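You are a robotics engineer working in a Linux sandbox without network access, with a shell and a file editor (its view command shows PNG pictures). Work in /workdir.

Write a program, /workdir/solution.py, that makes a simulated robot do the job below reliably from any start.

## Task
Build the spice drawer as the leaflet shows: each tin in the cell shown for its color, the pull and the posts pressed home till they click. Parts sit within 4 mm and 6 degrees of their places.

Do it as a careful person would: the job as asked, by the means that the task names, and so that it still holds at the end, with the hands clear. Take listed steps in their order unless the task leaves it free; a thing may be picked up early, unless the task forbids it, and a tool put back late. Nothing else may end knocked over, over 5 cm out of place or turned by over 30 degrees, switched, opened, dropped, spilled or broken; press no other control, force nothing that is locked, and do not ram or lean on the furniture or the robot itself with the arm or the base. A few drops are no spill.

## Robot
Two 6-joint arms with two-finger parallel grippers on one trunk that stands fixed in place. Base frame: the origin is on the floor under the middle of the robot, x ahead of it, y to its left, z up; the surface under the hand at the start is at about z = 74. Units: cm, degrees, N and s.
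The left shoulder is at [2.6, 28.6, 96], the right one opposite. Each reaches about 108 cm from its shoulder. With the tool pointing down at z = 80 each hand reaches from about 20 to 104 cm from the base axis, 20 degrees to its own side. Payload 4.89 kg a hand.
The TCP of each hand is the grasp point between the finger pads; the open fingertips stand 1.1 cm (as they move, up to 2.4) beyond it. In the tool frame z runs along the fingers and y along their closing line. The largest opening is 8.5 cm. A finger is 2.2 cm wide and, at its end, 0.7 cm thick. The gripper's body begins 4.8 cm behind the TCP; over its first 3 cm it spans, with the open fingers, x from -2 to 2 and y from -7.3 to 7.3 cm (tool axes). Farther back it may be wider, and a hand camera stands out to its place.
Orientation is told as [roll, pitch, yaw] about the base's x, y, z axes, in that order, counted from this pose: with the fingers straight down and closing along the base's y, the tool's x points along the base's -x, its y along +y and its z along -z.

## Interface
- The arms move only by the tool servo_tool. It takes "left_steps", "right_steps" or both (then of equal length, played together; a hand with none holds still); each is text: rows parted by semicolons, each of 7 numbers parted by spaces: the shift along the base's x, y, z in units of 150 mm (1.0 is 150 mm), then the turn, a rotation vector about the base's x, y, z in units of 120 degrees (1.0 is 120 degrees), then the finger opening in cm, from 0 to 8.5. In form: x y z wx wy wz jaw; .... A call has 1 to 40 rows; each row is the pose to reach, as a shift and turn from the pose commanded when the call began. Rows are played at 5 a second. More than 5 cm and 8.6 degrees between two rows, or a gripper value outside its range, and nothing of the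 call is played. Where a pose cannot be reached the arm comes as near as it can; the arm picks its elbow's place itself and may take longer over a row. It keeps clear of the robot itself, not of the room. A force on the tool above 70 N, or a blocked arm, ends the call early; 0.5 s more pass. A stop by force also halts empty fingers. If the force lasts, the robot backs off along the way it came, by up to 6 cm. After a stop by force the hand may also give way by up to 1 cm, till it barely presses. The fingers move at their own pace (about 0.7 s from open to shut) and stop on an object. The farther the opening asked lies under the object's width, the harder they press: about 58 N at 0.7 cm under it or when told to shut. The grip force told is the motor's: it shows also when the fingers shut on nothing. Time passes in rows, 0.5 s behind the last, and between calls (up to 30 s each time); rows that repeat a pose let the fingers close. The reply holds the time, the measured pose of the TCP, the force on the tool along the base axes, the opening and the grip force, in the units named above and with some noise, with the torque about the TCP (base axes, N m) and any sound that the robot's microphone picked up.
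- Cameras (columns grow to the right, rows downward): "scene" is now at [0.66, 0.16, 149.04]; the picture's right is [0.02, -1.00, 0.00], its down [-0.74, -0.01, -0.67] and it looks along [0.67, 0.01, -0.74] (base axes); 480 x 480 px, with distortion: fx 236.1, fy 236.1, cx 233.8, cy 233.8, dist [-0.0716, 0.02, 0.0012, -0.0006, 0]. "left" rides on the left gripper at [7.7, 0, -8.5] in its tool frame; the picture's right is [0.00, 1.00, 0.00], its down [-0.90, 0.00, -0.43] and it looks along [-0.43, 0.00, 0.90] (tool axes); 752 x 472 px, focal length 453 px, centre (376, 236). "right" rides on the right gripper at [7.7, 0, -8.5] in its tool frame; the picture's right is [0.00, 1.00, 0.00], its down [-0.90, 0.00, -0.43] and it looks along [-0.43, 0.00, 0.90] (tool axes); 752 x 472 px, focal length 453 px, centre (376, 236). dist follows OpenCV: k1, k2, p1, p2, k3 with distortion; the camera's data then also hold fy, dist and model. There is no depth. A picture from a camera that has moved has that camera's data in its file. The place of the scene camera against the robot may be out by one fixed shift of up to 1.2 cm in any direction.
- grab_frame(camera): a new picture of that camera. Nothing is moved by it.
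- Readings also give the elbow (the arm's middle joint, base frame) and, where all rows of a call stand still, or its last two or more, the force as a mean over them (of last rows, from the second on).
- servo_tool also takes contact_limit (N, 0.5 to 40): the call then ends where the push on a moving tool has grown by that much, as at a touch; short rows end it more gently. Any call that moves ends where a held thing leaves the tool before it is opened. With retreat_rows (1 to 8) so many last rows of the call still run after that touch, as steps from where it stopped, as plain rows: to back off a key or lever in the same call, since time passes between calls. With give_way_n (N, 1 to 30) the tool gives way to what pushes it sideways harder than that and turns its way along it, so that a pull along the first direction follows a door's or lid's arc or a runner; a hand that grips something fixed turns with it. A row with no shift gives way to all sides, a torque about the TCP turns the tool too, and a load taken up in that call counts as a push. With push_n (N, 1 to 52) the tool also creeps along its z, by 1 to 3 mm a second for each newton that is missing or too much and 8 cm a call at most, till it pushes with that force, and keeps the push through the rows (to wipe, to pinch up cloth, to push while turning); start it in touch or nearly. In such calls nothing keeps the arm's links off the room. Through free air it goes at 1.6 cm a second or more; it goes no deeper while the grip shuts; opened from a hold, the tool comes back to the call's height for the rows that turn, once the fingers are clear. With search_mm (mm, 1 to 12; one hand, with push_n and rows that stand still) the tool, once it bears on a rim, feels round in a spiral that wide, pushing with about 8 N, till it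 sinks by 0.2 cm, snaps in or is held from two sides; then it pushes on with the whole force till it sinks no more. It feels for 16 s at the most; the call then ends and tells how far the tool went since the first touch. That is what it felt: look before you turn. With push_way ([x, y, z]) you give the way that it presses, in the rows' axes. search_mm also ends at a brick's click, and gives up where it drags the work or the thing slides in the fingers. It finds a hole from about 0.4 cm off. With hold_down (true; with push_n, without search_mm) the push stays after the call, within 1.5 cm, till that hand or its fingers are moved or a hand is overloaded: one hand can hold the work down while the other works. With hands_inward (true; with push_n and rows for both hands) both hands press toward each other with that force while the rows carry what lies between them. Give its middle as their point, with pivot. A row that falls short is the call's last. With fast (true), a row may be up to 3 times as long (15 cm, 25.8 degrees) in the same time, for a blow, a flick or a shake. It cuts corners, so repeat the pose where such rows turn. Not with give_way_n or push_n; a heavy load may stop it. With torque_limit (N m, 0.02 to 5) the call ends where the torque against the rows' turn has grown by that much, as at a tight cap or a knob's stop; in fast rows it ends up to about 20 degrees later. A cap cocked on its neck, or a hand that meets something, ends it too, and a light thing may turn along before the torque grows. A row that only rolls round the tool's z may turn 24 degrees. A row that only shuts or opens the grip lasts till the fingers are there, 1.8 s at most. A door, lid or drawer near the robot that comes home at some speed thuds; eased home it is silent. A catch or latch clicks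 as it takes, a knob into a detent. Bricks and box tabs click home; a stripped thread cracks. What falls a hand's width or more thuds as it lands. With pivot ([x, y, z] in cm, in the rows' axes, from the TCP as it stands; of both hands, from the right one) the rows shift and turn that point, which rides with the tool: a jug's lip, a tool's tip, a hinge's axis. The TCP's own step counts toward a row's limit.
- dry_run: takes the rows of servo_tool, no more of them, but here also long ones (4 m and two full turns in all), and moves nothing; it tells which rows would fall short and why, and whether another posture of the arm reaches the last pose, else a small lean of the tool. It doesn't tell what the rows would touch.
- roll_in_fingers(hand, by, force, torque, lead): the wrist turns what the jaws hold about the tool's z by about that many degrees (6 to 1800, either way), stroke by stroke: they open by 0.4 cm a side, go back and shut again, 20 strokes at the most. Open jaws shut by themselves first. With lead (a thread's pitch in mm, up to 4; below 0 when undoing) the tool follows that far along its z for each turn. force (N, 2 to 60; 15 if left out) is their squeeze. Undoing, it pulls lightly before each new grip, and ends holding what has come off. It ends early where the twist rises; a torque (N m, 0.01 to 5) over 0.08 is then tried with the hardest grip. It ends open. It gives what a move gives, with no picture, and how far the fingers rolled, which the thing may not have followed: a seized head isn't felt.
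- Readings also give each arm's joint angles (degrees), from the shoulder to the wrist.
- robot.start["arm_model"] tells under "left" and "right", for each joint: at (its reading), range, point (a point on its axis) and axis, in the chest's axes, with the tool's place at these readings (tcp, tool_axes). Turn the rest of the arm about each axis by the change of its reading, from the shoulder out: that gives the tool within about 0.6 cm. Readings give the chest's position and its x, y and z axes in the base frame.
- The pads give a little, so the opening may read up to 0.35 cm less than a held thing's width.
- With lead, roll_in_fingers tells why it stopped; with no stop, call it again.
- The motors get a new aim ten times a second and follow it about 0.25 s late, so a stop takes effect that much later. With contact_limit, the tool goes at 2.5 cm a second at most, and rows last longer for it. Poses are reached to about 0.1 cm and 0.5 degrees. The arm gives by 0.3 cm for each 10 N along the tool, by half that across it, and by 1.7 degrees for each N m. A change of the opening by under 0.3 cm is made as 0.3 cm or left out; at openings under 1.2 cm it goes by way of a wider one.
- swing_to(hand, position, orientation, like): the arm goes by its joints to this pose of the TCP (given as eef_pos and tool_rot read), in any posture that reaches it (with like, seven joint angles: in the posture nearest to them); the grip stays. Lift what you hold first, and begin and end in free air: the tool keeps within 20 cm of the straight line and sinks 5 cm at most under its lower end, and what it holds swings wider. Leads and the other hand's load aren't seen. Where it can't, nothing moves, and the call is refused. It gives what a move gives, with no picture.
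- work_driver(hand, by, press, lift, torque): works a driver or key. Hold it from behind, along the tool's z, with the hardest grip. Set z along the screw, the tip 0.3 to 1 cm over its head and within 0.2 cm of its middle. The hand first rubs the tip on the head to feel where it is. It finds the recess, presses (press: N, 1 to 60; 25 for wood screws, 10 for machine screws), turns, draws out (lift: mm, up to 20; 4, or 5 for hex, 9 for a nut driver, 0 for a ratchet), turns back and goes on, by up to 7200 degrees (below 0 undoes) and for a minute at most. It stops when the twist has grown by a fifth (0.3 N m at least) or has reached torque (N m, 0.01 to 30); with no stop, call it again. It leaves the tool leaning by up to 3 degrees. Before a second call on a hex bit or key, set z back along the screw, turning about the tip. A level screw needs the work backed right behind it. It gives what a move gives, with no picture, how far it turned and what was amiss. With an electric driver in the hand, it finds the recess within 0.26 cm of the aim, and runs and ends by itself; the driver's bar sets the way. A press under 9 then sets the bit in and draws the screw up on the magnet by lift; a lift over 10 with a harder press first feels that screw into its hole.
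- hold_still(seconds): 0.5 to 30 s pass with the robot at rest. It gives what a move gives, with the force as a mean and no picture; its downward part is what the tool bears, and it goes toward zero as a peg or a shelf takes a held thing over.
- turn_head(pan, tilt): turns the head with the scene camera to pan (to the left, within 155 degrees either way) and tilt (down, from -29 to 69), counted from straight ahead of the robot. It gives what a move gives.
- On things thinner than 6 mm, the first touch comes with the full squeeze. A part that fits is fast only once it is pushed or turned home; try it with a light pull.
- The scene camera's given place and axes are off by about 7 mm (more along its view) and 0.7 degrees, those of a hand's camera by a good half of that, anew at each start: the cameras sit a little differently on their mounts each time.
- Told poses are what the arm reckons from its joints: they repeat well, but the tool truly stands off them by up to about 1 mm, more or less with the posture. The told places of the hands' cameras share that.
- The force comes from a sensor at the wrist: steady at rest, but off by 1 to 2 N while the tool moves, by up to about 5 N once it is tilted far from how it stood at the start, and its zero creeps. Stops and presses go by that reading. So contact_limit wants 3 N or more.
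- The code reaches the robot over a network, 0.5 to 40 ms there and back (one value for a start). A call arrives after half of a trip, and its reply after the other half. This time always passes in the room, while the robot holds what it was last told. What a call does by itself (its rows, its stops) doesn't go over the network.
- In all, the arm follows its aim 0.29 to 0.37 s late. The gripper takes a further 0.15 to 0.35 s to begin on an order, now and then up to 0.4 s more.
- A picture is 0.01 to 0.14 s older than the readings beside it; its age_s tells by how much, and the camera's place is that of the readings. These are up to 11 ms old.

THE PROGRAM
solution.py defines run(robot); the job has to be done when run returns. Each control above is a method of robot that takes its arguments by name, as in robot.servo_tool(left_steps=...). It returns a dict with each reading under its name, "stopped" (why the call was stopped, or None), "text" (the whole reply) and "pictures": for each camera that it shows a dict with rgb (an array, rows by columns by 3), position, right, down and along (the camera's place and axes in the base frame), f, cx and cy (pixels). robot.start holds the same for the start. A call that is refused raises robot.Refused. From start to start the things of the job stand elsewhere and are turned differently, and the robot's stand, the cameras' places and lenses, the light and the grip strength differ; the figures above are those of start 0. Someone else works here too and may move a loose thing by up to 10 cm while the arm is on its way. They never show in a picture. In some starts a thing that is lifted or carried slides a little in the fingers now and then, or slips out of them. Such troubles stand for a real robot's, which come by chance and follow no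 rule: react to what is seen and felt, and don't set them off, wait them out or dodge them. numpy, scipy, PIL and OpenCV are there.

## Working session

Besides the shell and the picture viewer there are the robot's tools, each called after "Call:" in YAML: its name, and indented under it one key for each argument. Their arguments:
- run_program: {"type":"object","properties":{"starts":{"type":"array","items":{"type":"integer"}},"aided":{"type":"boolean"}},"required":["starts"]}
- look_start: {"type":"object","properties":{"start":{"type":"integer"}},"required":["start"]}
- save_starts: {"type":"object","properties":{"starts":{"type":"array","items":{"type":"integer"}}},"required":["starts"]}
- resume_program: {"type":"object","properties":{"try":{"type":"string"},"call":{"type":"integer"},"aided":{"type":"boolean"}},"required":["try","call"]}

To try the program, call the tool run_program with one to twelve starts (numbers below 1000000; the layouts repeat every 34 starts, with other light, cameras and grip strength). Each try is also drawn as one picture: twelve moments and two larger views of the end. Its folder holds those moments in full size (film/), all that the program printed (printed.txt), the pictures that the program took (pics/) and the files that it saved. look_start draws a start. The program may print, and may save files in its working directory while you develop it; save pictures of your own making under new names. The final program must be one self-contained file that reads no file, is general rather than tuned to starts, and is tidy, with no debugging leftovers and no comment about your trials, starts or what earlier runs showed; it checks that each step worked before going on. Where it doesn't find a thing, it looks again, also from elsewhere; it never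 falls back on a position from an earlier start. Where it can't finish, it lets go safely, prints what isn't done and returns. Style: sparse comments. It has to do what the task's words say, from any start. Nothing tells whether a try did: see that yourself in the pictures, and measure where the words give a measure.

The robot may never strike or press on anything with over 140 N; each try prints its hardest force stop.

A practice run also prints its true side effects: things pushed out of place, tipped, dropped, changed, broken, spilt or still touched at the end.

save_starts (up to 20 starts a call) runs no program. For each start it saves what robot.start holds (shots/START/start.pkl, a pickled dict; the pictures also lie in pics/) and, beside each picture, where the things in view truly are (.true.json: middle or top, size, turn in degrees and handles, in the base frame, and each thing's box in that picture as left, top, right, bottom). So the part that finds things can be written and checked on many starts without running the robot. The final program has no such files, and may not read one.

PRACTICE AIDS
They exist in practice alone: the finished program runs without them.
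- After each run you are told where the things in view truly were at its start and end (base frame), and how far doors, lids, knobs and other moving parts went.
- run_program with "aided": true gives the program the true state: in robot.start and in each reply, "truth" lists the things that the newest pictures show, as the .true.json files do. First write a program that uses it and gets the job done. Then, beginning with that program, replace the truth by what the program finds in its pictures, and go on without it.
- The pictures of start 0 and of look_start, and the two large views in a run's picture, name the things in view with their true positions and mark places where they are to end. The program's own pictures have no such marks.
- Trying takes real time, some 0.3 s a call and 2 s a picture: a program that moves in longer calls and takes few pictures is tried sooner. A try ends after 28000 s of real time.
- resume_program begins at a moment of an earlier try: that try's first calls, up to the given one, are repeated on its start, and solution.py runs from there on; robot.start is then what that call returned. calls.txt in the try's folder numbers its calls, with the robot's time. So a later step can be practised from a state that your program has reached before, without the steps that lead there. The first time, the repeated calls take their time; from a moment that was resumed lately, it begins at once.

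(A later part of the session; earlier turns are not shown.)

```bash
cd /workdir; sed -n 1,290p src/70_job.py
```

```text
# ---------------------------------------------------------------- the job

HOVER = 8.0
WITHDRAWN = pose((0, 0, -11))
REST_PLAY = (4.3, 20.0)
SWEEPS = [(0, 0.3), (0.15, 0.3), (-0.3, 0.3), (0.45, 0.4), (-0.6, 0.4)]


class Move:
    """One way to handle a part: the arm, the tool's pose in the part's frame, the width held and the opening before.

    yaw: of the wrist as it takes the part. meeting: the part's pose where it is taken from the other hand.
    seat: the part's pose in the box's frame. drop: how far above that it is let go.
    """

    def __init__(self, cost, arm, part, grip, width, jaw, yaw=None):
        self.cost, self.arm, self.part, self.grip, self.width, self.jaw, self.yaw = cost, arm, part, grip, width, jaw, yaw
        self.shape, self.how = part.shape, HANDLING[part.shape]
        self.meeting, self.seat, self.drop, self.tries = None, None, 0, 0
        self.depth = self.how.depth if part.at_home else 4.5

    def but(self, **changes):
        other = copy.copy(self)
        vars(other).update(changes)
        return other

    def reverse(self):
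        """Takes the part to be the other way round than was thought."""
        self.grip = self.shape.reverse @ self.grip
        self.part.correct(self.part.pose @ self.shape.reverse)

    @property
    def holding(self):
        return self.arm.jaw == 0 and abs(self.arm.width - self.width + 0.1) < 0.35


class Draw:
    """One way to slide a part across its length, by two fingers behind one side; with skew it turns by so much."""

    def __init__(self, part, side, skew, distance):
        self.part, self.skew, self.distance = part, skew, distance
        self.jaw = WIDE if part.shape in RESTS else 3.0
        self.lever = (self.jaw / 2 + 0.5) * np.sign(skew)
        self.edge = pose(yaw=side) @ pose((-0.5 * self.lever, part.shape.high[1], 0))
        self.start = part.pose @ self.edge

    def change(self, distance):
        return self.start @ pose(yaw=self.skew) @ pose((0, -distance, 0)) @ inv(self.start)

    def stops(self, hook):
        frame = self.part.pose @ self.edge @ pose(yaw=self.skew)
        return [frame @ shifted(hook, (self.lever, y, z))
                for y, z in ((0.6, HOVER), (0.6, 2), (0.6, 0), (-self.distance, 0))]


class Job(Bench):
    def __init__(self, robot):
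        super().__init__(robot)
        self.drawn = dict.fromkeys(STOCK, np.eye(4))
        self.current = None

    # ---- choosing a grip

    @staticmethod
    def judge(planner, T, width, gaps, drops=(0,), hover=HOVER):
        """Cost, wrist yaw, opening and drop for the fingers round a part at this pose, or None if they don't fit."""
        jaws = [min(width + 2 * side, WIDE) for side in gaps]
        if not planner.arm.posture(T) or not planner.free(backed(T, hover), jaws[0], 0.1):
            return None
        for drop, (k, jaw) in itertools.product(drops, enumerate(jaws)):
            rooms = np.array([planner.room(backed(T, drop + up), jaw) for up in (0, hover / 2)]).min(0)
            if rooms[0] >= 0 and rooms[1] >= 0.1:
                spare, yaw, _ = planner.arm.posture(backed(T, hover))
                return 2 * drop + k + 3 * max(0, 0.6 - rooms[1]) + 0.5 * max(0, 5 - spare), yaw, jaw, drop
        return None

    def takes(self, part, arm):
        """Ways for the arm to get hold of a part as it stands or lies, roughly the best first."""
        planner, shape = self.planner(arm, [part], alone=True), part.shape
        for cost, grip, width in top_grips(shape) * bool(part.upright) + any_grips(shape) * (not part.at_home):
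            T = part.pose @ grip
            if T[2, 2] < -0.55 and abs(T[2, 1]) < 0.75 and planner.lowest(T, width) > TABLE_Z:
                fits = self.judge(planner, T, width, HANDLING[shape].gaps)
                if fits:
                    yield Move(cost + fits[0] + 0.6 * (arm is not self.busy), arm, part, grip, width, fits[2], fits[1])

    def puts(self, take, seat, planner, known):
        """The ways in which this hold lets the part be put in its seat."""
        how = take.how
        level = take.grip[2, 2] < -0.45 and abs(take.grip[2, 1]) < 0.01 and (take.grip @ MOUNT)[2, 2] < -0.5
        for turn in how.turns if level else ():
            goal = self.box.pose @ seat @ pose(yaw=turn) @ take.grip
            key = tuple(np.round(goal.ravel(), 2) + 0)
            if key not in known:
                known[key] = self.judge(planner, goal, take.width, (0.35,), how.drops, how.entry + 4)
            if known[key]:
                cost, yaw, _, drop = known[key]
                yield take.but(cost=take.cost + cost + abs(take.yaw - yaw) / 90, seat=seat @ pose(yaw=turn), drop=drop)

    def moves(self, seat, parts):
        """Ways for either arm to take one of the parts and put it in the seat, the best first."""
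        found = []
        for arm, part in itertools.product(self.arms, parts):
            planner, known = self.planner(arm, [part], alone=True), {}
            for take in self.takes(part, arm):
                if len(found) > 8 and take.cost > min(m.cost for m in found) + 3:
                    break
                found += self.puts(take, seat, planner, known)
        return sorted(found, key=lambda m: m.cost)

    def carrier(self, move, alone=False):
        load = apply(inv(move.grip), move.shape.outline((50, 0, 0))[:, 0])
        return self.planner(move.arm, [move.part], load[::len(load) // 60 + 1], alone)

    def first_with_way(self, moves):
        for move in moves[:4] + moves[4::len(moves) // 12 + 1]:
            start = backed(move.part.pose @ move.grip, move.how.lift + 1.5)
            goal = raised(self.box.pose @ move.seat @ move.grip, move.how.entry + 2.5)
            if self.carrier(move, alone=True).route(start, goal, move.width, 60):
                return [move]
        return None

    def choose(self, shape, seat):
        """The holds, in their order, that bring a part of this shape to the seat. A part out of its place goes first."""
        for part in self.stock(shape):
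            holds = not part.at_home and (self.first_with_way(self.moves(seat, [part])) or self.relay(part, seat))
            if holds:
                return holds
        moves = self.moves(seat, self.stock(shape))
        if (not moves or moves[0].cost > 8.5) and self.draw_near(shape, seat, moves[0].cost if moves else np.inf):
            self.look_again(shape)
            moves = self.moves(seat, self.stock(shape))
        holds = self.first_with_way(moves)
        if not holds:
            raise Trouble("no arm can bring the %s to its place" % shape.name)
        return holds

    # ---- drawing a far part nearer

    def draws(self, shape, seat):
        """The cost of fitting a part after each way to draw it along, with that way."""
        group = [t for t in self.things if t.shape is shape]
        empty = [t for t in self.stock(POST_RACK) if not self.stock(POST)]
        full = Solids(self.placed(*group, *empty) + [t.rest for t in self.things if t not in group and t.seat is None])
        light = Solids([(t.pose, t.shape.solids) for t in empty] + [t.rest for t in self.things if t not in group])
        solids = [(t.home, s) for t in group for s in RESTS.get(shape, []) + shape.solids * (t.seat is None)]
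        footprint = np.concatenate([apply(T, [s[:3] + s[3:6] * (u, v, -1) for u in np.linspace(-1, 1, 9) for v in (-1, 1)])
                                    for T, s in solids]) + (0, 0, 0.5)
        distances, skews = (np.arange(1.2, 5.5, 0.6), (0, 15, -15)) if shape in RESTS else (np.arange(2.0, 21, 2), (0, 10, -10, 32, -32))
        middle = shifted(group[0].home, (group[-1].home - group[0].home)[:3, 3] / 2)
        before = [(t.pose, t.home) for t in group]
        for part, side, skew in itertools.product(self.stock(shape), (0, 180), skews):
            tight = 1.5
            for distance in distances:
                draw = Draw(part, side, skew, distance)
                points = apply(draw.change(distance), footprint)
                astray = np.greater(gap(draw.change(distance) @ middle, inv(self.drawn[shape]) @ middle), REST_PLAY).any()
                if full.distance(points).min() < 0.1 or (astray if shape in RESTS else light.distance(points).min() < 0.5):
                    break
                self.move_stock(shape, draw.change(distance))
                moves = self.moves(seat, [part])
                for thing, was in zip(group, before):
                    thing.pose, thing.home = was
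                if moves:
                    yield moves[0].cost + 0.1 * distance + tight + bool(skew) + (light.distance(points).min() < 0), draw
                    tight /= 2

    def draw_near(self, shape, seat, cost):
        """Hooks a part that is hard to reach and slides it, with its rest, to where it is easier; tells whether it did."""
        if not shape.period or not all(t.at_home for t in self.stock(shape)):
            return False
        for new_cost, draw in sorted(self.draws(shape, seat), key=lambda d: d[0]):
            for hook, arm in itertools.product(hooks(draw.jaw), self.nearest_arms(draw.part.pose[:3, 3])):
                planner, stops = self.planner(arm, [draw.part], alone=True), draw.stops(hook)
                if new_cost < cost - 1.5 and all(min(planner.room(T, draw.jaw)) > -0.25 for T in stops):
                    note("draw", shape.name, arm.name, draw.distance, round(cost, 1), round(new_cost, 1), angles(stops[0] @ DOWN), draw.skew)  #dev
                    self.use(arm)
                    if self.go(arm, stops[:1], self.planner(arm), draw.jaw):
                        self.pull_along(arm, draw, hook)
                        return True
        return False

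    def pull_along(self, arm, draw, hook):
        self.sight(draw.part, arm.look())
        _, above, behind, end = draw.stops(hook)
        way = (end - behind)[:3, 3] / gap(end, behind)[0]
        arm.move(above, step=1.5, rest=1)
        if arm.move(behind, step=0.4, contact_limit=5):
            arm.move(end, step=0.4, contact_limit=10)
            slid = max(0, draw.distance - gap(arm.now, end)[0])
            self.move_stock(draw.part.shape, draw.change(slid))
            self.drawn[draw.part.shape] = draw.change(slid) @ self.drawn[draw.part.shape]
            arm.move(shifted(arm.now, -0.7 * way), step=0.5)
        arm.move(raised(arm.now, 6), step=1.2)

    # ---- taking a part

    def take(self, move):
        arm, part = move.arm, move.part
        self.use(arm)
        planner = self.planner(arm)
        hovers = (backed(part.pose @ move.grip, HOVER + more) for more in (4, 2, 0))
        if not self.go(arm, (T for T in hovers if planner.free(T, WIDE, 0.3)), planner):
            if not self.go(arm, [backed(part.pose @ move.grip, HOVER)], planner, move.jaw):
                raise Trouble("no way to the " + part.shape.name)
        if part.upright:
            self.sight(part, arm.look())
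        goal = part.pose @ move.grip
        if np.any(np.less(self.planner(arm, [part]).room(goal, move.jaw), (-0.5, -0.25))):
            raise Trouble("no room for the fingers at the " + part.shape.name)
        self.current = move
        arm.move(backed(goal, move.depth + 1.5), move.jaw, step=1.5, rest=1)
        if arm.play(arm.line(arm.now, goal, 0.5) + [goal], contact_limit=5) or gap(arm.now, goal)[0] < 0.2:
            arm.grip(0)
        if not move.holding:
            part.misses += 1
            raise Trouble("the fingers missed the " + part.shape.name)
        move.grip = inv(part.pose) @ arm.now
        arm.move(backed(arm.now, (move.how.lift if part.at_home else move.how.entry) + 1.5), step=0.8)
        self.check_hold(move)

    @staticmethod
    def check_hold(move):
        if not move.holding:
            move.part.pose = move.arm.now @ inv(move.grip)
            raise Trouble("the %s slipped out of the fingers" % move.shape.name)

    def in_hand(self, move, view):
        """The pose of the held part; where it has plainly slid in the fingers, the grip is set right."""
        shape, turn = move.shape, bool(move.shape.period)
        square = pose(yaw=angles(move.grip @ DOWN)[0] * (not turn))
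        guess = view.hand @ inv(move.grip) @ square
        firm = Fit(shape, guess, [view], (0.1 if turn else 0.35, 0.25, 0, 0, 0, 0.6 * turn),
                   spread=(0.01 if turn else 0.15, 0.1, 0.01, 0, 0, 0.2 * turn))
        slid = Fit(shape, guess, [view], (1.5, 0.25, 2.0, 0, 8, 0.5 * turn))
        note("in hand", view.number, "q %.2f n %d" % (firm.quality, firm.seen), untwist(inv(guess) @ firm.pose)[[0, 1, 5]], "loose %.2f" % slid.quality, untwist(inv(guess) @ slid.pose)[[0, 2, 4]])  #dev
        margin = 0.12 if move.tries > 1 else 0.33
        if slid.quality > firm.quality + margin and np.greater(gap(guess, slid.pose), (0.5, 2.5)).any():
            note("  SLID")  #dev
            move.grip = square @ inv(slid.pose) @ view.hand
            firm = slid
        if shape is PULL and pull_reversed(view, firm.pose):
            move.reverse()
            raise Trouble("the pull is held back to front")
        return firm.pose @ inv(square)

    def carry(self, move, goals):
        there = self.go(move.arm, goals, self.carrier(move), move.width, holding=True)
        self.check_hold(move)
        if not there:
            raise Trouble("no way on with the " + move.shape.name)

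    def let_go(self, move):
        arm = move.arm
        arm.grip(min(max(arm.width, move.width + 0.7), WIDE))
        if arm.now[2, 3] < CARRY_Z + 7:
            arm.move(backed(arm.now, move.depth + 1), step=1)
            arm.move(backed(arm.now, 5), WIDE, step=1.2, rest=1)
        self.current = None

    def set_down(self, move):
        """Puts the held part back."""
        arm, part, lift = move.arm, move.part, move.how.lift
        self.carry(move, [backed(part.pose @ move.grip, lift + 2 if part.at_home else move.how.entry + 1.5)])
        goal = part.pose @ move.grip
        if part.at_home and lift > 0.3:
            view = arm.look()
            goal = part.pose @ inv(self.in_hand(move, view)) @ view.hand
            arm.move(raised(goal, lift + 0.5), step=0.5, contact_limit=5)
            self.ease_in(arm, goal, lift, part.pose)
            arm.lower(goal[2, 3] - 0.3, 5)
        elif arm.move(backed(goal, 0.8), step=0.5, contact_limit=5):
            arm.move(backed(goal, -0.5), step=0.12, contact_limit=3)
        self.let_go(move)

    # ---- passing a fallen part from hand to hand

    def meeting(self, giver, taker, planners):
        """A pose of the part in the air at which one hand can take it from the other, or None."""
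        a, b = giver.grip[:3, 2], taker.grip[:3, 2]
        if giver.arm is taker.arm or not -0.3 < a @ b < 0.8:
            return None
        if apart(hand_at(giver.grip, giver.jaw), hand_at(taker.grip, taker.jaw)) < 0.5:
            return None
        across, up = (b - a) * giver.arm.side / np.linalg.norm(a - b), -(a + b) / np.linalg.norm(a + b)
        frame = pose((giver.grip[:3, 3] + taker.grip[:3, 3]) / 2)
        frame[:3, :3] = np.c_[np.cross(across, up), across, up]
        for yaw, x in itertools.product((0, 25, -25, 50, -50), (58, 48, 68)):
            T = pose((x, 0, 102), yaw) @ inv(frame)
            stops = {m: (T @ m.grip, T @ m.grip @ WITHDRAWN) for m in (giver, taker)}
```

```bash
cd /workdir; sed -n 291,540p src/70_job.py; cat dev/trace.py dev/tb.py dev/slip.py dev/ed.py dev/lg.sh
```

```text
            if all(planners[m.arm].free(P, WIDE, 2) for m in stops for P in stops[m]):
                (held, left), (taken, before) = ([m.arm.spheres(P, m.jaw) for P in stops[m]] for m in stops)
                if apart(held, taken) > 0.49 and min(apart(held, before), apart(left, taken)) > 4.2:
                    return T
        return None

    def relay(self, part, seat):
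        """Holds by one hand and the other that bring a part from where it lies to its seat, or None."""
        planners = {arm: self.planner(arm, [part], alone=True) for arm in self.arms}
        chains = [[take] for arm in self.arms for take in itertools.islice(self.takes(part, arm), 150)]
        side, lasts, middles = HANDLING[part.shape].gaps[0], [], []
        for arm in self.arms:
            known = {}
            for (cost, grip, width), up in itertools.product(top_grips(part.shape), (0, 0.6)[:1 + (part.shape is POST)]):
                hold = Move(cost + up, arm, part, raised(grip, up), width, width + 2 * side, 0)
                lasts += sorted(self.puts(hold, seat, planners[arm], known), key=lambda m: m.cost)[:1]
            middles += [Move(cost, arm, part, grip, width, min(width + 2 * side, WIDE)) for cost, grip, width in any_grips(part.shape)[::7]]

        def joined(takers):
            pairs = sorted(itertools.product(chains, takers), key=lambda p: p[0][-1].cost + p[1].cost)
            meetings = ((chain, taker, self.meeting(chain[-1], taker, planners)) for chain, taker in pairs)
            return next((chain + [taker.but(meeting=T)] for chain, taker, T in meetings if T is not None), None)

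        holds = joined(lasts)
        if not holds:
            chains = [chain for chain in (joined([middle]) for middle in middles) if chain]
            holds = joined(lasts)
        return holds

    def hand_over(self, giver, taker):
        part, before = giver.part, giver.part.pose
        self.carry(giver, [taker.meeting @ giver.grip])
        part.pose = giver.arm.now @ inv(giver.grip)
        goal = part.pose @ taker.grip
        if self.go(taker.arm, [goal @ WITHDRAWN], self.planner(taker.arm), taker.jaw):
            if taker.arm.move(goal, step=0.5, rest=1, contact_limit=5):
                taker.arm.grip(0)
            if not taker.holding:
                taker.arm.grip(taker.jaw)
                taker.arm.move(goal @ WITHDRAWN, step=1.5)
        if not taker.holding:
            self.park(taker.arm)
            self.check_hold(giver)
            part.pose = before
            raise Trouble("the %s could not change hands" % part.shape.name)
        self.current = taker
        giver.arm.grip(giver.jaw)
        giver.arm.move(giver.arm.now @ WITHDRAWN, step=1.5)
        self.use(taker.arm)
        part.pose = part.home

    # ---- putting it in

    def peeks(self, move, planner):
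        """Tool poses near the seat that show much of the box; a post is kept off the cells, which it could be lost in."""
        above = raised(self.box.pose @ move.seat @ move.grip, move.how.entry + 2.5)
        inward = np.r_[self.box.pose[:2, 3] - above[:2, 3], 0]
        inward *= 0 if move.shape is POST else min(0.7, 8 / max(np.linalg.norm(inward), 1))
        up = np.array([0, 0, max(2, CARRY_Z - planner.lowest(above, move.width))])
        poses = (shifted(above, a * inward + b * up) for a, b in ((1, 1), (0.5, 1), (0, 1), (1, 0.5), (0, 0.5), (0, 0)))
        return (T for T in poses if planner.free(T, move.width, 0.3))

    def find_box(self, move):
        arm = move.arm
        self.carry(move, self.peeks(move, self.carrier(move)))
        view = arm.look()
        held = [(self.in_hand(move, view), move.shape.solids)]
        for wide in (False, True):
            for T in find(BOX, 1, [view], self.box.pose, (13, 13), []) if wide else [self.box.pose]:
                self.set_box(turned_like(T, self.box.pose))
                fit = Fit(BOX, self.box.pose, [view], (1, 1, 0.15, 0, 0, 2), self.placed(self.box, move.part) + held, (1, 1, 0.04, 0, 0, 2))
                note("box", "q %.2f n %d" % (fit.quality, fit.seen), untwist(inv(self.box.pose) @ fit.pose)[[0, 1, 2, 5]], fit.doubt[[0, 1, 2, 5]])  #dev
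                expected = not wide and np.less(gap(fit.pose, self.box.pose), (0.3, 0.7)).all()
                if fit.quality > (0.25 if expected else 0.42) and fit.seen > 25:
                    return self.set_box(fit.pose)
        raise Trouble("the box is not where it was")

    def aim(self, move):
        """Looks at the drawer and the held part from close by; gives the tool's pose with the part in its seat."""
        view = move.arm.look()
        held = self.in_hand(move, view)
        base = self.seated(FRONT)[0] if move.shape is PULL else self.box
        around = self.placed(base, move.part) + [(held, move.shape.solids)]
        fit = Fit(base.shape, base.pose, [view], (0.3, 0.3, 0.1, 0, 0, 0.5), around, (0.06, 0.06, 0.02, 0, 0, 0.12))
        note("base", "q %.2f n %d" % (fit.quality, fit.seen), untwist(inv(base.pose) @ fit.pose)[[0, 1, 2, 5]], fit.doubt[[0, 1, 2, 5]])  #dev
        if fit.quality * min(fit.seen, 25) > 10.5:
            self.set_box(fit.pose @ inv(base.pose) @ self.box.pose)
        return self.box.pose @ move.seat @ inv(held) @ view.hand

    @staticmethod
    def ease_in(arm, goal, entry, frame):
        """Lowers a part through its entry by feel: it follows chamfers and sweeps over a rim that it lands on."""
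        axes, enough = frame[:3, :3], min(0.6, entry / 2)
        free, load, sweeps = arm.nudge(np.zeros(3)), np.zeros(6), 0
        for _ in range(30):
            force, depth = load[:3] @ axes, goal[2, 3] + entry - arm.now[2, 3]
            note("  depth %.2f" % depth, "at", (arm.now[:3, 3] - goal[:3, 3]) @ axes[:, :2], "F", force, "M", load[3:] @ axes)  #dev
            if force[2] < 1.5 and depth > enough:
                return True
            if force[2] < 1.5:
                shifts = [(0, 0, -0.2 if depth > -0.3 else -0.3)]
            elif np.hypot(*force[:2]) > max(1.0, 0.5 * force[2]):
                shifts = [(*(0.1 * force[:2] / np.hypot(*force[:2])), 0)]
            elif depth > enough:
                return True
            elif sweeps < len(SWEEPS):
                along, across = SWEEPS[sweeps]
                side = np.r_[np.arange(0.1, across + 0.01, 0.1), across, np.arange(across - 0.1, -0.01, -0.1)]
                shifts = [(along, y, 0) for y in np.r_[0, side, -side]]
                sweeps += 1
                note("  sweep", along, across)  #dev
            else:
                return False
            load = arm.nudge(*(axes @ by for by in shifts)) - free
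        return False

    def insert(self, move):
        """One try to get the held part into its place; gives how far above its seat it stands and the free force."""
        arm, how = move.arm, move.how
        self.find_box(move)
        aside = self.box.pose[:3, 0] * (-0.4 if move.shape is FRONT else 0)
        goal = shifted(self.box.pose @ move.seat @ move.grip, aside)
        self.carry(move, [raised(goal, how.entry + 2.5)])
        arm.move(raised(goal, how.entry + (1.3 if move.shape is FRONT else 0.8)), step=0.5, rest=2, contact_limit=6)
        self.check_hold(move)
        goal = self.aim(move)
        if move.shape is FRONT:
            arm.move(raised(shifted(goal, aside), how.entry + 0.4), step=0.5, rest=1)
        arm.settle(raised(goal, how.entry + 0.4))
        free = arm.force
        if self.ease_in(arm, goal, how.entry, self.box.pose @ move.seat):
            arm.lower(goal[2, 3] + move.drop - 0.15, 10)
        self.check_hold(move)
        left = arm.now[2, 3] - goal[2, 3]
        note("  left", round(left, 2))  #dev
        return left, free

    def put(self, move):
        arm, part, how = move.arm, move.part, move.how
        clicks = arm.clicks
        for _ in range(3):
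            move.tries += 1
            left, free = self.insert(move)
            if left < move.drop + (how.entry / 2 if how.click else max(0.4, how.entry / 4)):
                break
            arm.move(raised(arm.now, how.entry + 2.5 - left), step=0.8, rest=1)
        else:
            if part.shape is PULL:
                move.reverse()
            raise Trouble("the %s would not go in" % part.shape.name)
        if how.click and arm.clicks == clicks:
            arm.press(48, free, left + 0.4)
        part.seat = move.seat
        self.set_box(self.box.pose)
        self.let_go(move)
        view = arm.look()
        fit = Fit(part.shape, part.pose, [view], (0.4, 0.3, 1.0, 0, 2, 1 * bool(part.shape.period)), self.placed(part))
        note("seated", view.number, "q %.2f n %d" % (fit.quality, fit.seen), untwist(inv(part.pose) @ fit.pose))  #dev
        if arm.clicks == clicks if how.click else abs(left) > 0.2 or fit.quality < 0.3:
            self.press_home(part, arm)

    def press_home(self, part, arm):
        """Presses on the part's top with a fingertip, and so feels whether it is home."""
        how, planner = HANDLING[part.shape], self.planner(arm, [part])
        spots = (part.pose @ T for T in presses())
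        spots = sorted((T for T in spots if planner.free(T, 0, 0.1) and planner.free(raised(T, 6), WIDE, 0.3)),
                       key=lambda T: 4 * gap(T, tool(T[:3, 3], angles(T @ DOWN)[0]))[1] + gap(T, arm.now)[1])
        if not self.go(arm, (raised(T, 6) for T in spots), self.planner(arm), 0):
            raise Trouble("the %s can't be pressed home" % part.shape.name)
        top, clicks, free = arm.now[2, 3] - 6, arm.clicks, arm.nudge(np.zeros(3))
        arm.lower(top - 0.6, 5, step=0.4)
        left = arm.press(50 if how.click else 15, free[:3], arm.now[2, 3] - top + 0.5) - top
        note("  pressed home", round(left, 2), arm.clicks - clicks)  #dev
        arm.move(raised(arm.now, 6), step=1.2)
        if abs(left) > 0.3 and arm.clicks == clicks:
            part.pose, part.seat = raised(part.pose, max(left, 0)), None
            raise Trouble("the %s is not home" % part.shape.name)

    # ---- the steps

    def stages(self):
        """The leaflet's steps, each with the shapes and seats of its parts."""
        front = pose((-15.48, 0, 6.0), -90)
        return [[(LONG, pose((0, y, 0))) for y in ROWS],
                [(SHORT, pose((x, 0, 0), 90)) for x in COLUMNS],
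                [(FRONT, front)],
                [(PULL, front @ pose((0, -0.69, -0.05)))],
                [(TINS[colour], pose((*self.plan[colour], 2.4))) for colour in TINS],
                [(POST, pose((x, y, 4.8))) for x, y in HOLES],
                [(RAIL, pose((0, y, 4.6))) for y in (-10.4, 10.4)]]

    def free_hand(self):
        """After a trouble, leaves the hand empty and above the things."""
        move = self.current
        if move and move.holding:
            with contextlib.suppress(Trouble):
                self.set_down(move)
        if self.current:
            if move.holding:
                move.arm.lower(TABLE_Z, 4, step=0.5)
                move.part.pose = move.arm.now @ inv(move.grip)
            self.let_go(move)

    def fit(self, holds):
        for m in holds: note("chose", m.shape.name, m.arm.name, round(m.cost, 1), "w", m.width, "grip", m.grip[:3, 3], angles(m.grip @ DOWN), "at", angles((m.part.pose if m.meeting is None else m.meeting) @ m.grip @ DOWN), round(m.jaw, 1), m.drop)  #dev
        self.take(holds[0])
        for giver, taker in zip(holds, holds[1:]):
            self.hand_over(giver, taker)
        self.put(holds[-1])

    def fit_all(self, stage):
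        """Fits the parts of one step; a part that can't be got hold of waits for the others."""
        troubles = 0
        while stage:
            (shape, seat), holds = stage[0], None
            note("=====", shape.name)  #dev
            try:
                holds = self.choose(shape, seat)
                self.fit(holds)
                stage = stage[1:]
            except Trouble as trouble:
                note("TROUBLE", trouble)  #dev
                troubles += 1
                self.free_hand()
                if troubles > 8:
                    raise
                self.look_again(shape)
                stage = stage if holds else stage[1:] + stage[:1]

    def build(self):
        self.look_round()
        for stage in self.stages():
            self.fit_all(stage)


def run(robot):
    job = Job(robot)
    try:
        job.build()
        print("The spice drawer is built.")
    except Trouble as trouble:
        left = [shape.name for shape, count in STOCK.items() for _ in range(count - len(job.seated(shape)))]
        print("Stopped: %s. Not fitted: %s." % (trouble, ", ".join(left)))
    for arm in job.arms:
        with contextlib.suppress(Trouble):
            job.park(arm)
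import builtins,time,traceback,pickle
np.set_printoptions(precision=2, suppress=True, linewidth=250)
_log=open('log.txt','w');_n=[0];_views=[];_m={}
def note(*a): builtins.print(*a,file=_log,flush=True)
def print(*a): note(*a);builtins.print(*a)
def note_view(v):
    v.number='#%d'%(_n[0]+1);_n[0]+=1;_views.append((_n[0],v.camera.name,v.camera.error.copy(),v.fingers,v.tone));_m[v.camera.name]=(v.camera.bias_turn,v.camera.bias_shift);pickle.dump(_m,open('mounts.pkl','wb'));pickle.dump(_views,open('views.pkl','wb'))
def trace(arm, T, options):
    _n[0]+=1
    extra = [l for l in arm.text.split('\n') if not l.startswith(('t:', 'left_', 'right_', 'chest', 'head', 'left joints', 'right joints'))]
    t=[l for l in arm.text.split('\n') if l.startswith('t:')]
    note('    ~%d'%_n[0],t[0] if t else '', arm.name[0], arm.now[:3, 3], angles(arm.now @ DOWN).round(1), 'e',np.round(gap(arm.now,T),2), 'F', arm.force, 'M', arm.torque, 'w', arm.width, options or '', ' | '.join(extra).replace("the force on the tool changed by as much as was asked; the commanded pose now lies on the row's line, as far along as the tool got",'touch'))
_run = run
def run(robot):
    try: _run(robot)
    except Exception:
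        note(traceback.format_exc()); raise
_dumps = []
def _state(job):
    return dict(table=job.table, leaflet=job.leaflet, plan=job.plan, things=[(t.shape.name, t.pose, t.home, t.at_home, t.seat) for t in job.things],
                arms=[a.now for a in job.arms], busy=job.busy and job.busy.name, survey=[v.number for v in job.views], n=_n[0])
def _dump(kind, job, **k):
    _dumps.append(dict(kind=kind, **_state(job), **k)); pickle.dump(_dumps, open('states.pkl', 'wb'))
_choose, _hunt = Job.choose, Job.hunt
def choose(self, shape, seat):
    _dump('choose', self, shape=shape.name, seat=seat); return _choose(self, shape, seat)
def hunt(self, part):
    _dump('hunt', self, part=self.things.index(part)); return _hunt(self, part)
Job.choose, Job.hunt = choose, hunt
DROPS = {"long": .5, "short": .5, "front": 0, "pull": .7, "tin": .5, "post": .5, "rail": .6}
_carry = Job.carry
def carry(self, move, goals):
    if self.drop_now:
        self.drop_now = False
        arm = move.arm
        goals = list(goals)
        path = goals and self.carrier(move).route(arm.now, goals[0], move.width)
        if path:
            path = path + [path[-1]] * 8
            n = int(self.rng.integers(1, 6))
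            rows = [arm.row(T) for T in path[:n + 3]]
            text = "; ".join(" ".join("%.6f" % v for v in (*r[:3] / 15, *r[3:] / 120, 0 if k < n - 1 else min(8.5, move.width + 0.6))) for k, r in enumerate(rows))
            arm.read(arm.robot.servo_tool(**{arm.name + "_steps": text})); trace(arm, arm.now, {})
            arm.play([arm.now] * 5, min(8.5, move.width + 0.6))
            arm.grip(0)
            note("DROP", move.shape.name, n, arm.now[:3, 3])
            self.check_hold(move)
    _carry(self, move, goals)
Job.carry = carry
_fit = Job.fit
def fit(self, holds):
    part = holds[0].part
    if id(part) not in self.seen:
        self.seen.add(id(part))
        self.drop_now = self.rng.uniform() < [v for k, v in DROPS.items() if k in part.shape.name][0]
    _fit(self, holds)
Job.fit = fit
_choose2 = Job.choose
def choose(self, shape, seat):
    try: return _choose2(self, shape, seat)
    except Trouble:
        self.nones += 1
        if self.nones > 2: raise Giveup("no plan")
        raise
Job.choose = choose
class Giveup(Exception): pass
def build(self):
    self.drop_now, self.seen = False, set()
    self.look_round()
    self.rng = np.random.default_rng(int(abs(self.box.pose[0, 3]) * 1000))
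    for stage in self.stages():
        self.nones = 0
        try:
            self.fit_all(stage)
        except (Trouble, Giveup) as t:
            note("FAILED", stage[0][0].name, t)
            if stage[0][0] in (LONG, FRONT): raise Trouble(str(t))
Job.build = build
def sub(path, old, new):
    s=open(path).read(); assert s.count(old)==1, (path, s.count(old), old); open(path,'w').write(s.replace(old,new))
def between(path, a, b, new):
    s=open(path).read(); i=s.index(a); j=s.index(b,i) if b else len(s); open(path,'w').write(s[:i]+new+s[j:])
G,P,V,H,A,L,B,J=['/workdir/src/%s.py'%n for n in ('10_geom','20_parts','30_vision','35_hunt','40_arm','50_plan','60_bench','70_job')]
#!/bin/bash
# lg.sh run start [from-pattern]
sed -n "/${3:-=====}/,\$p" /workdir/runs/$1_start$2/log.txt | grep -v '^    ~' | sed -E 's/ +/ /g; s/\[ /[/g; s/ \]/]/g' | cut -c1-${W:-170}
```

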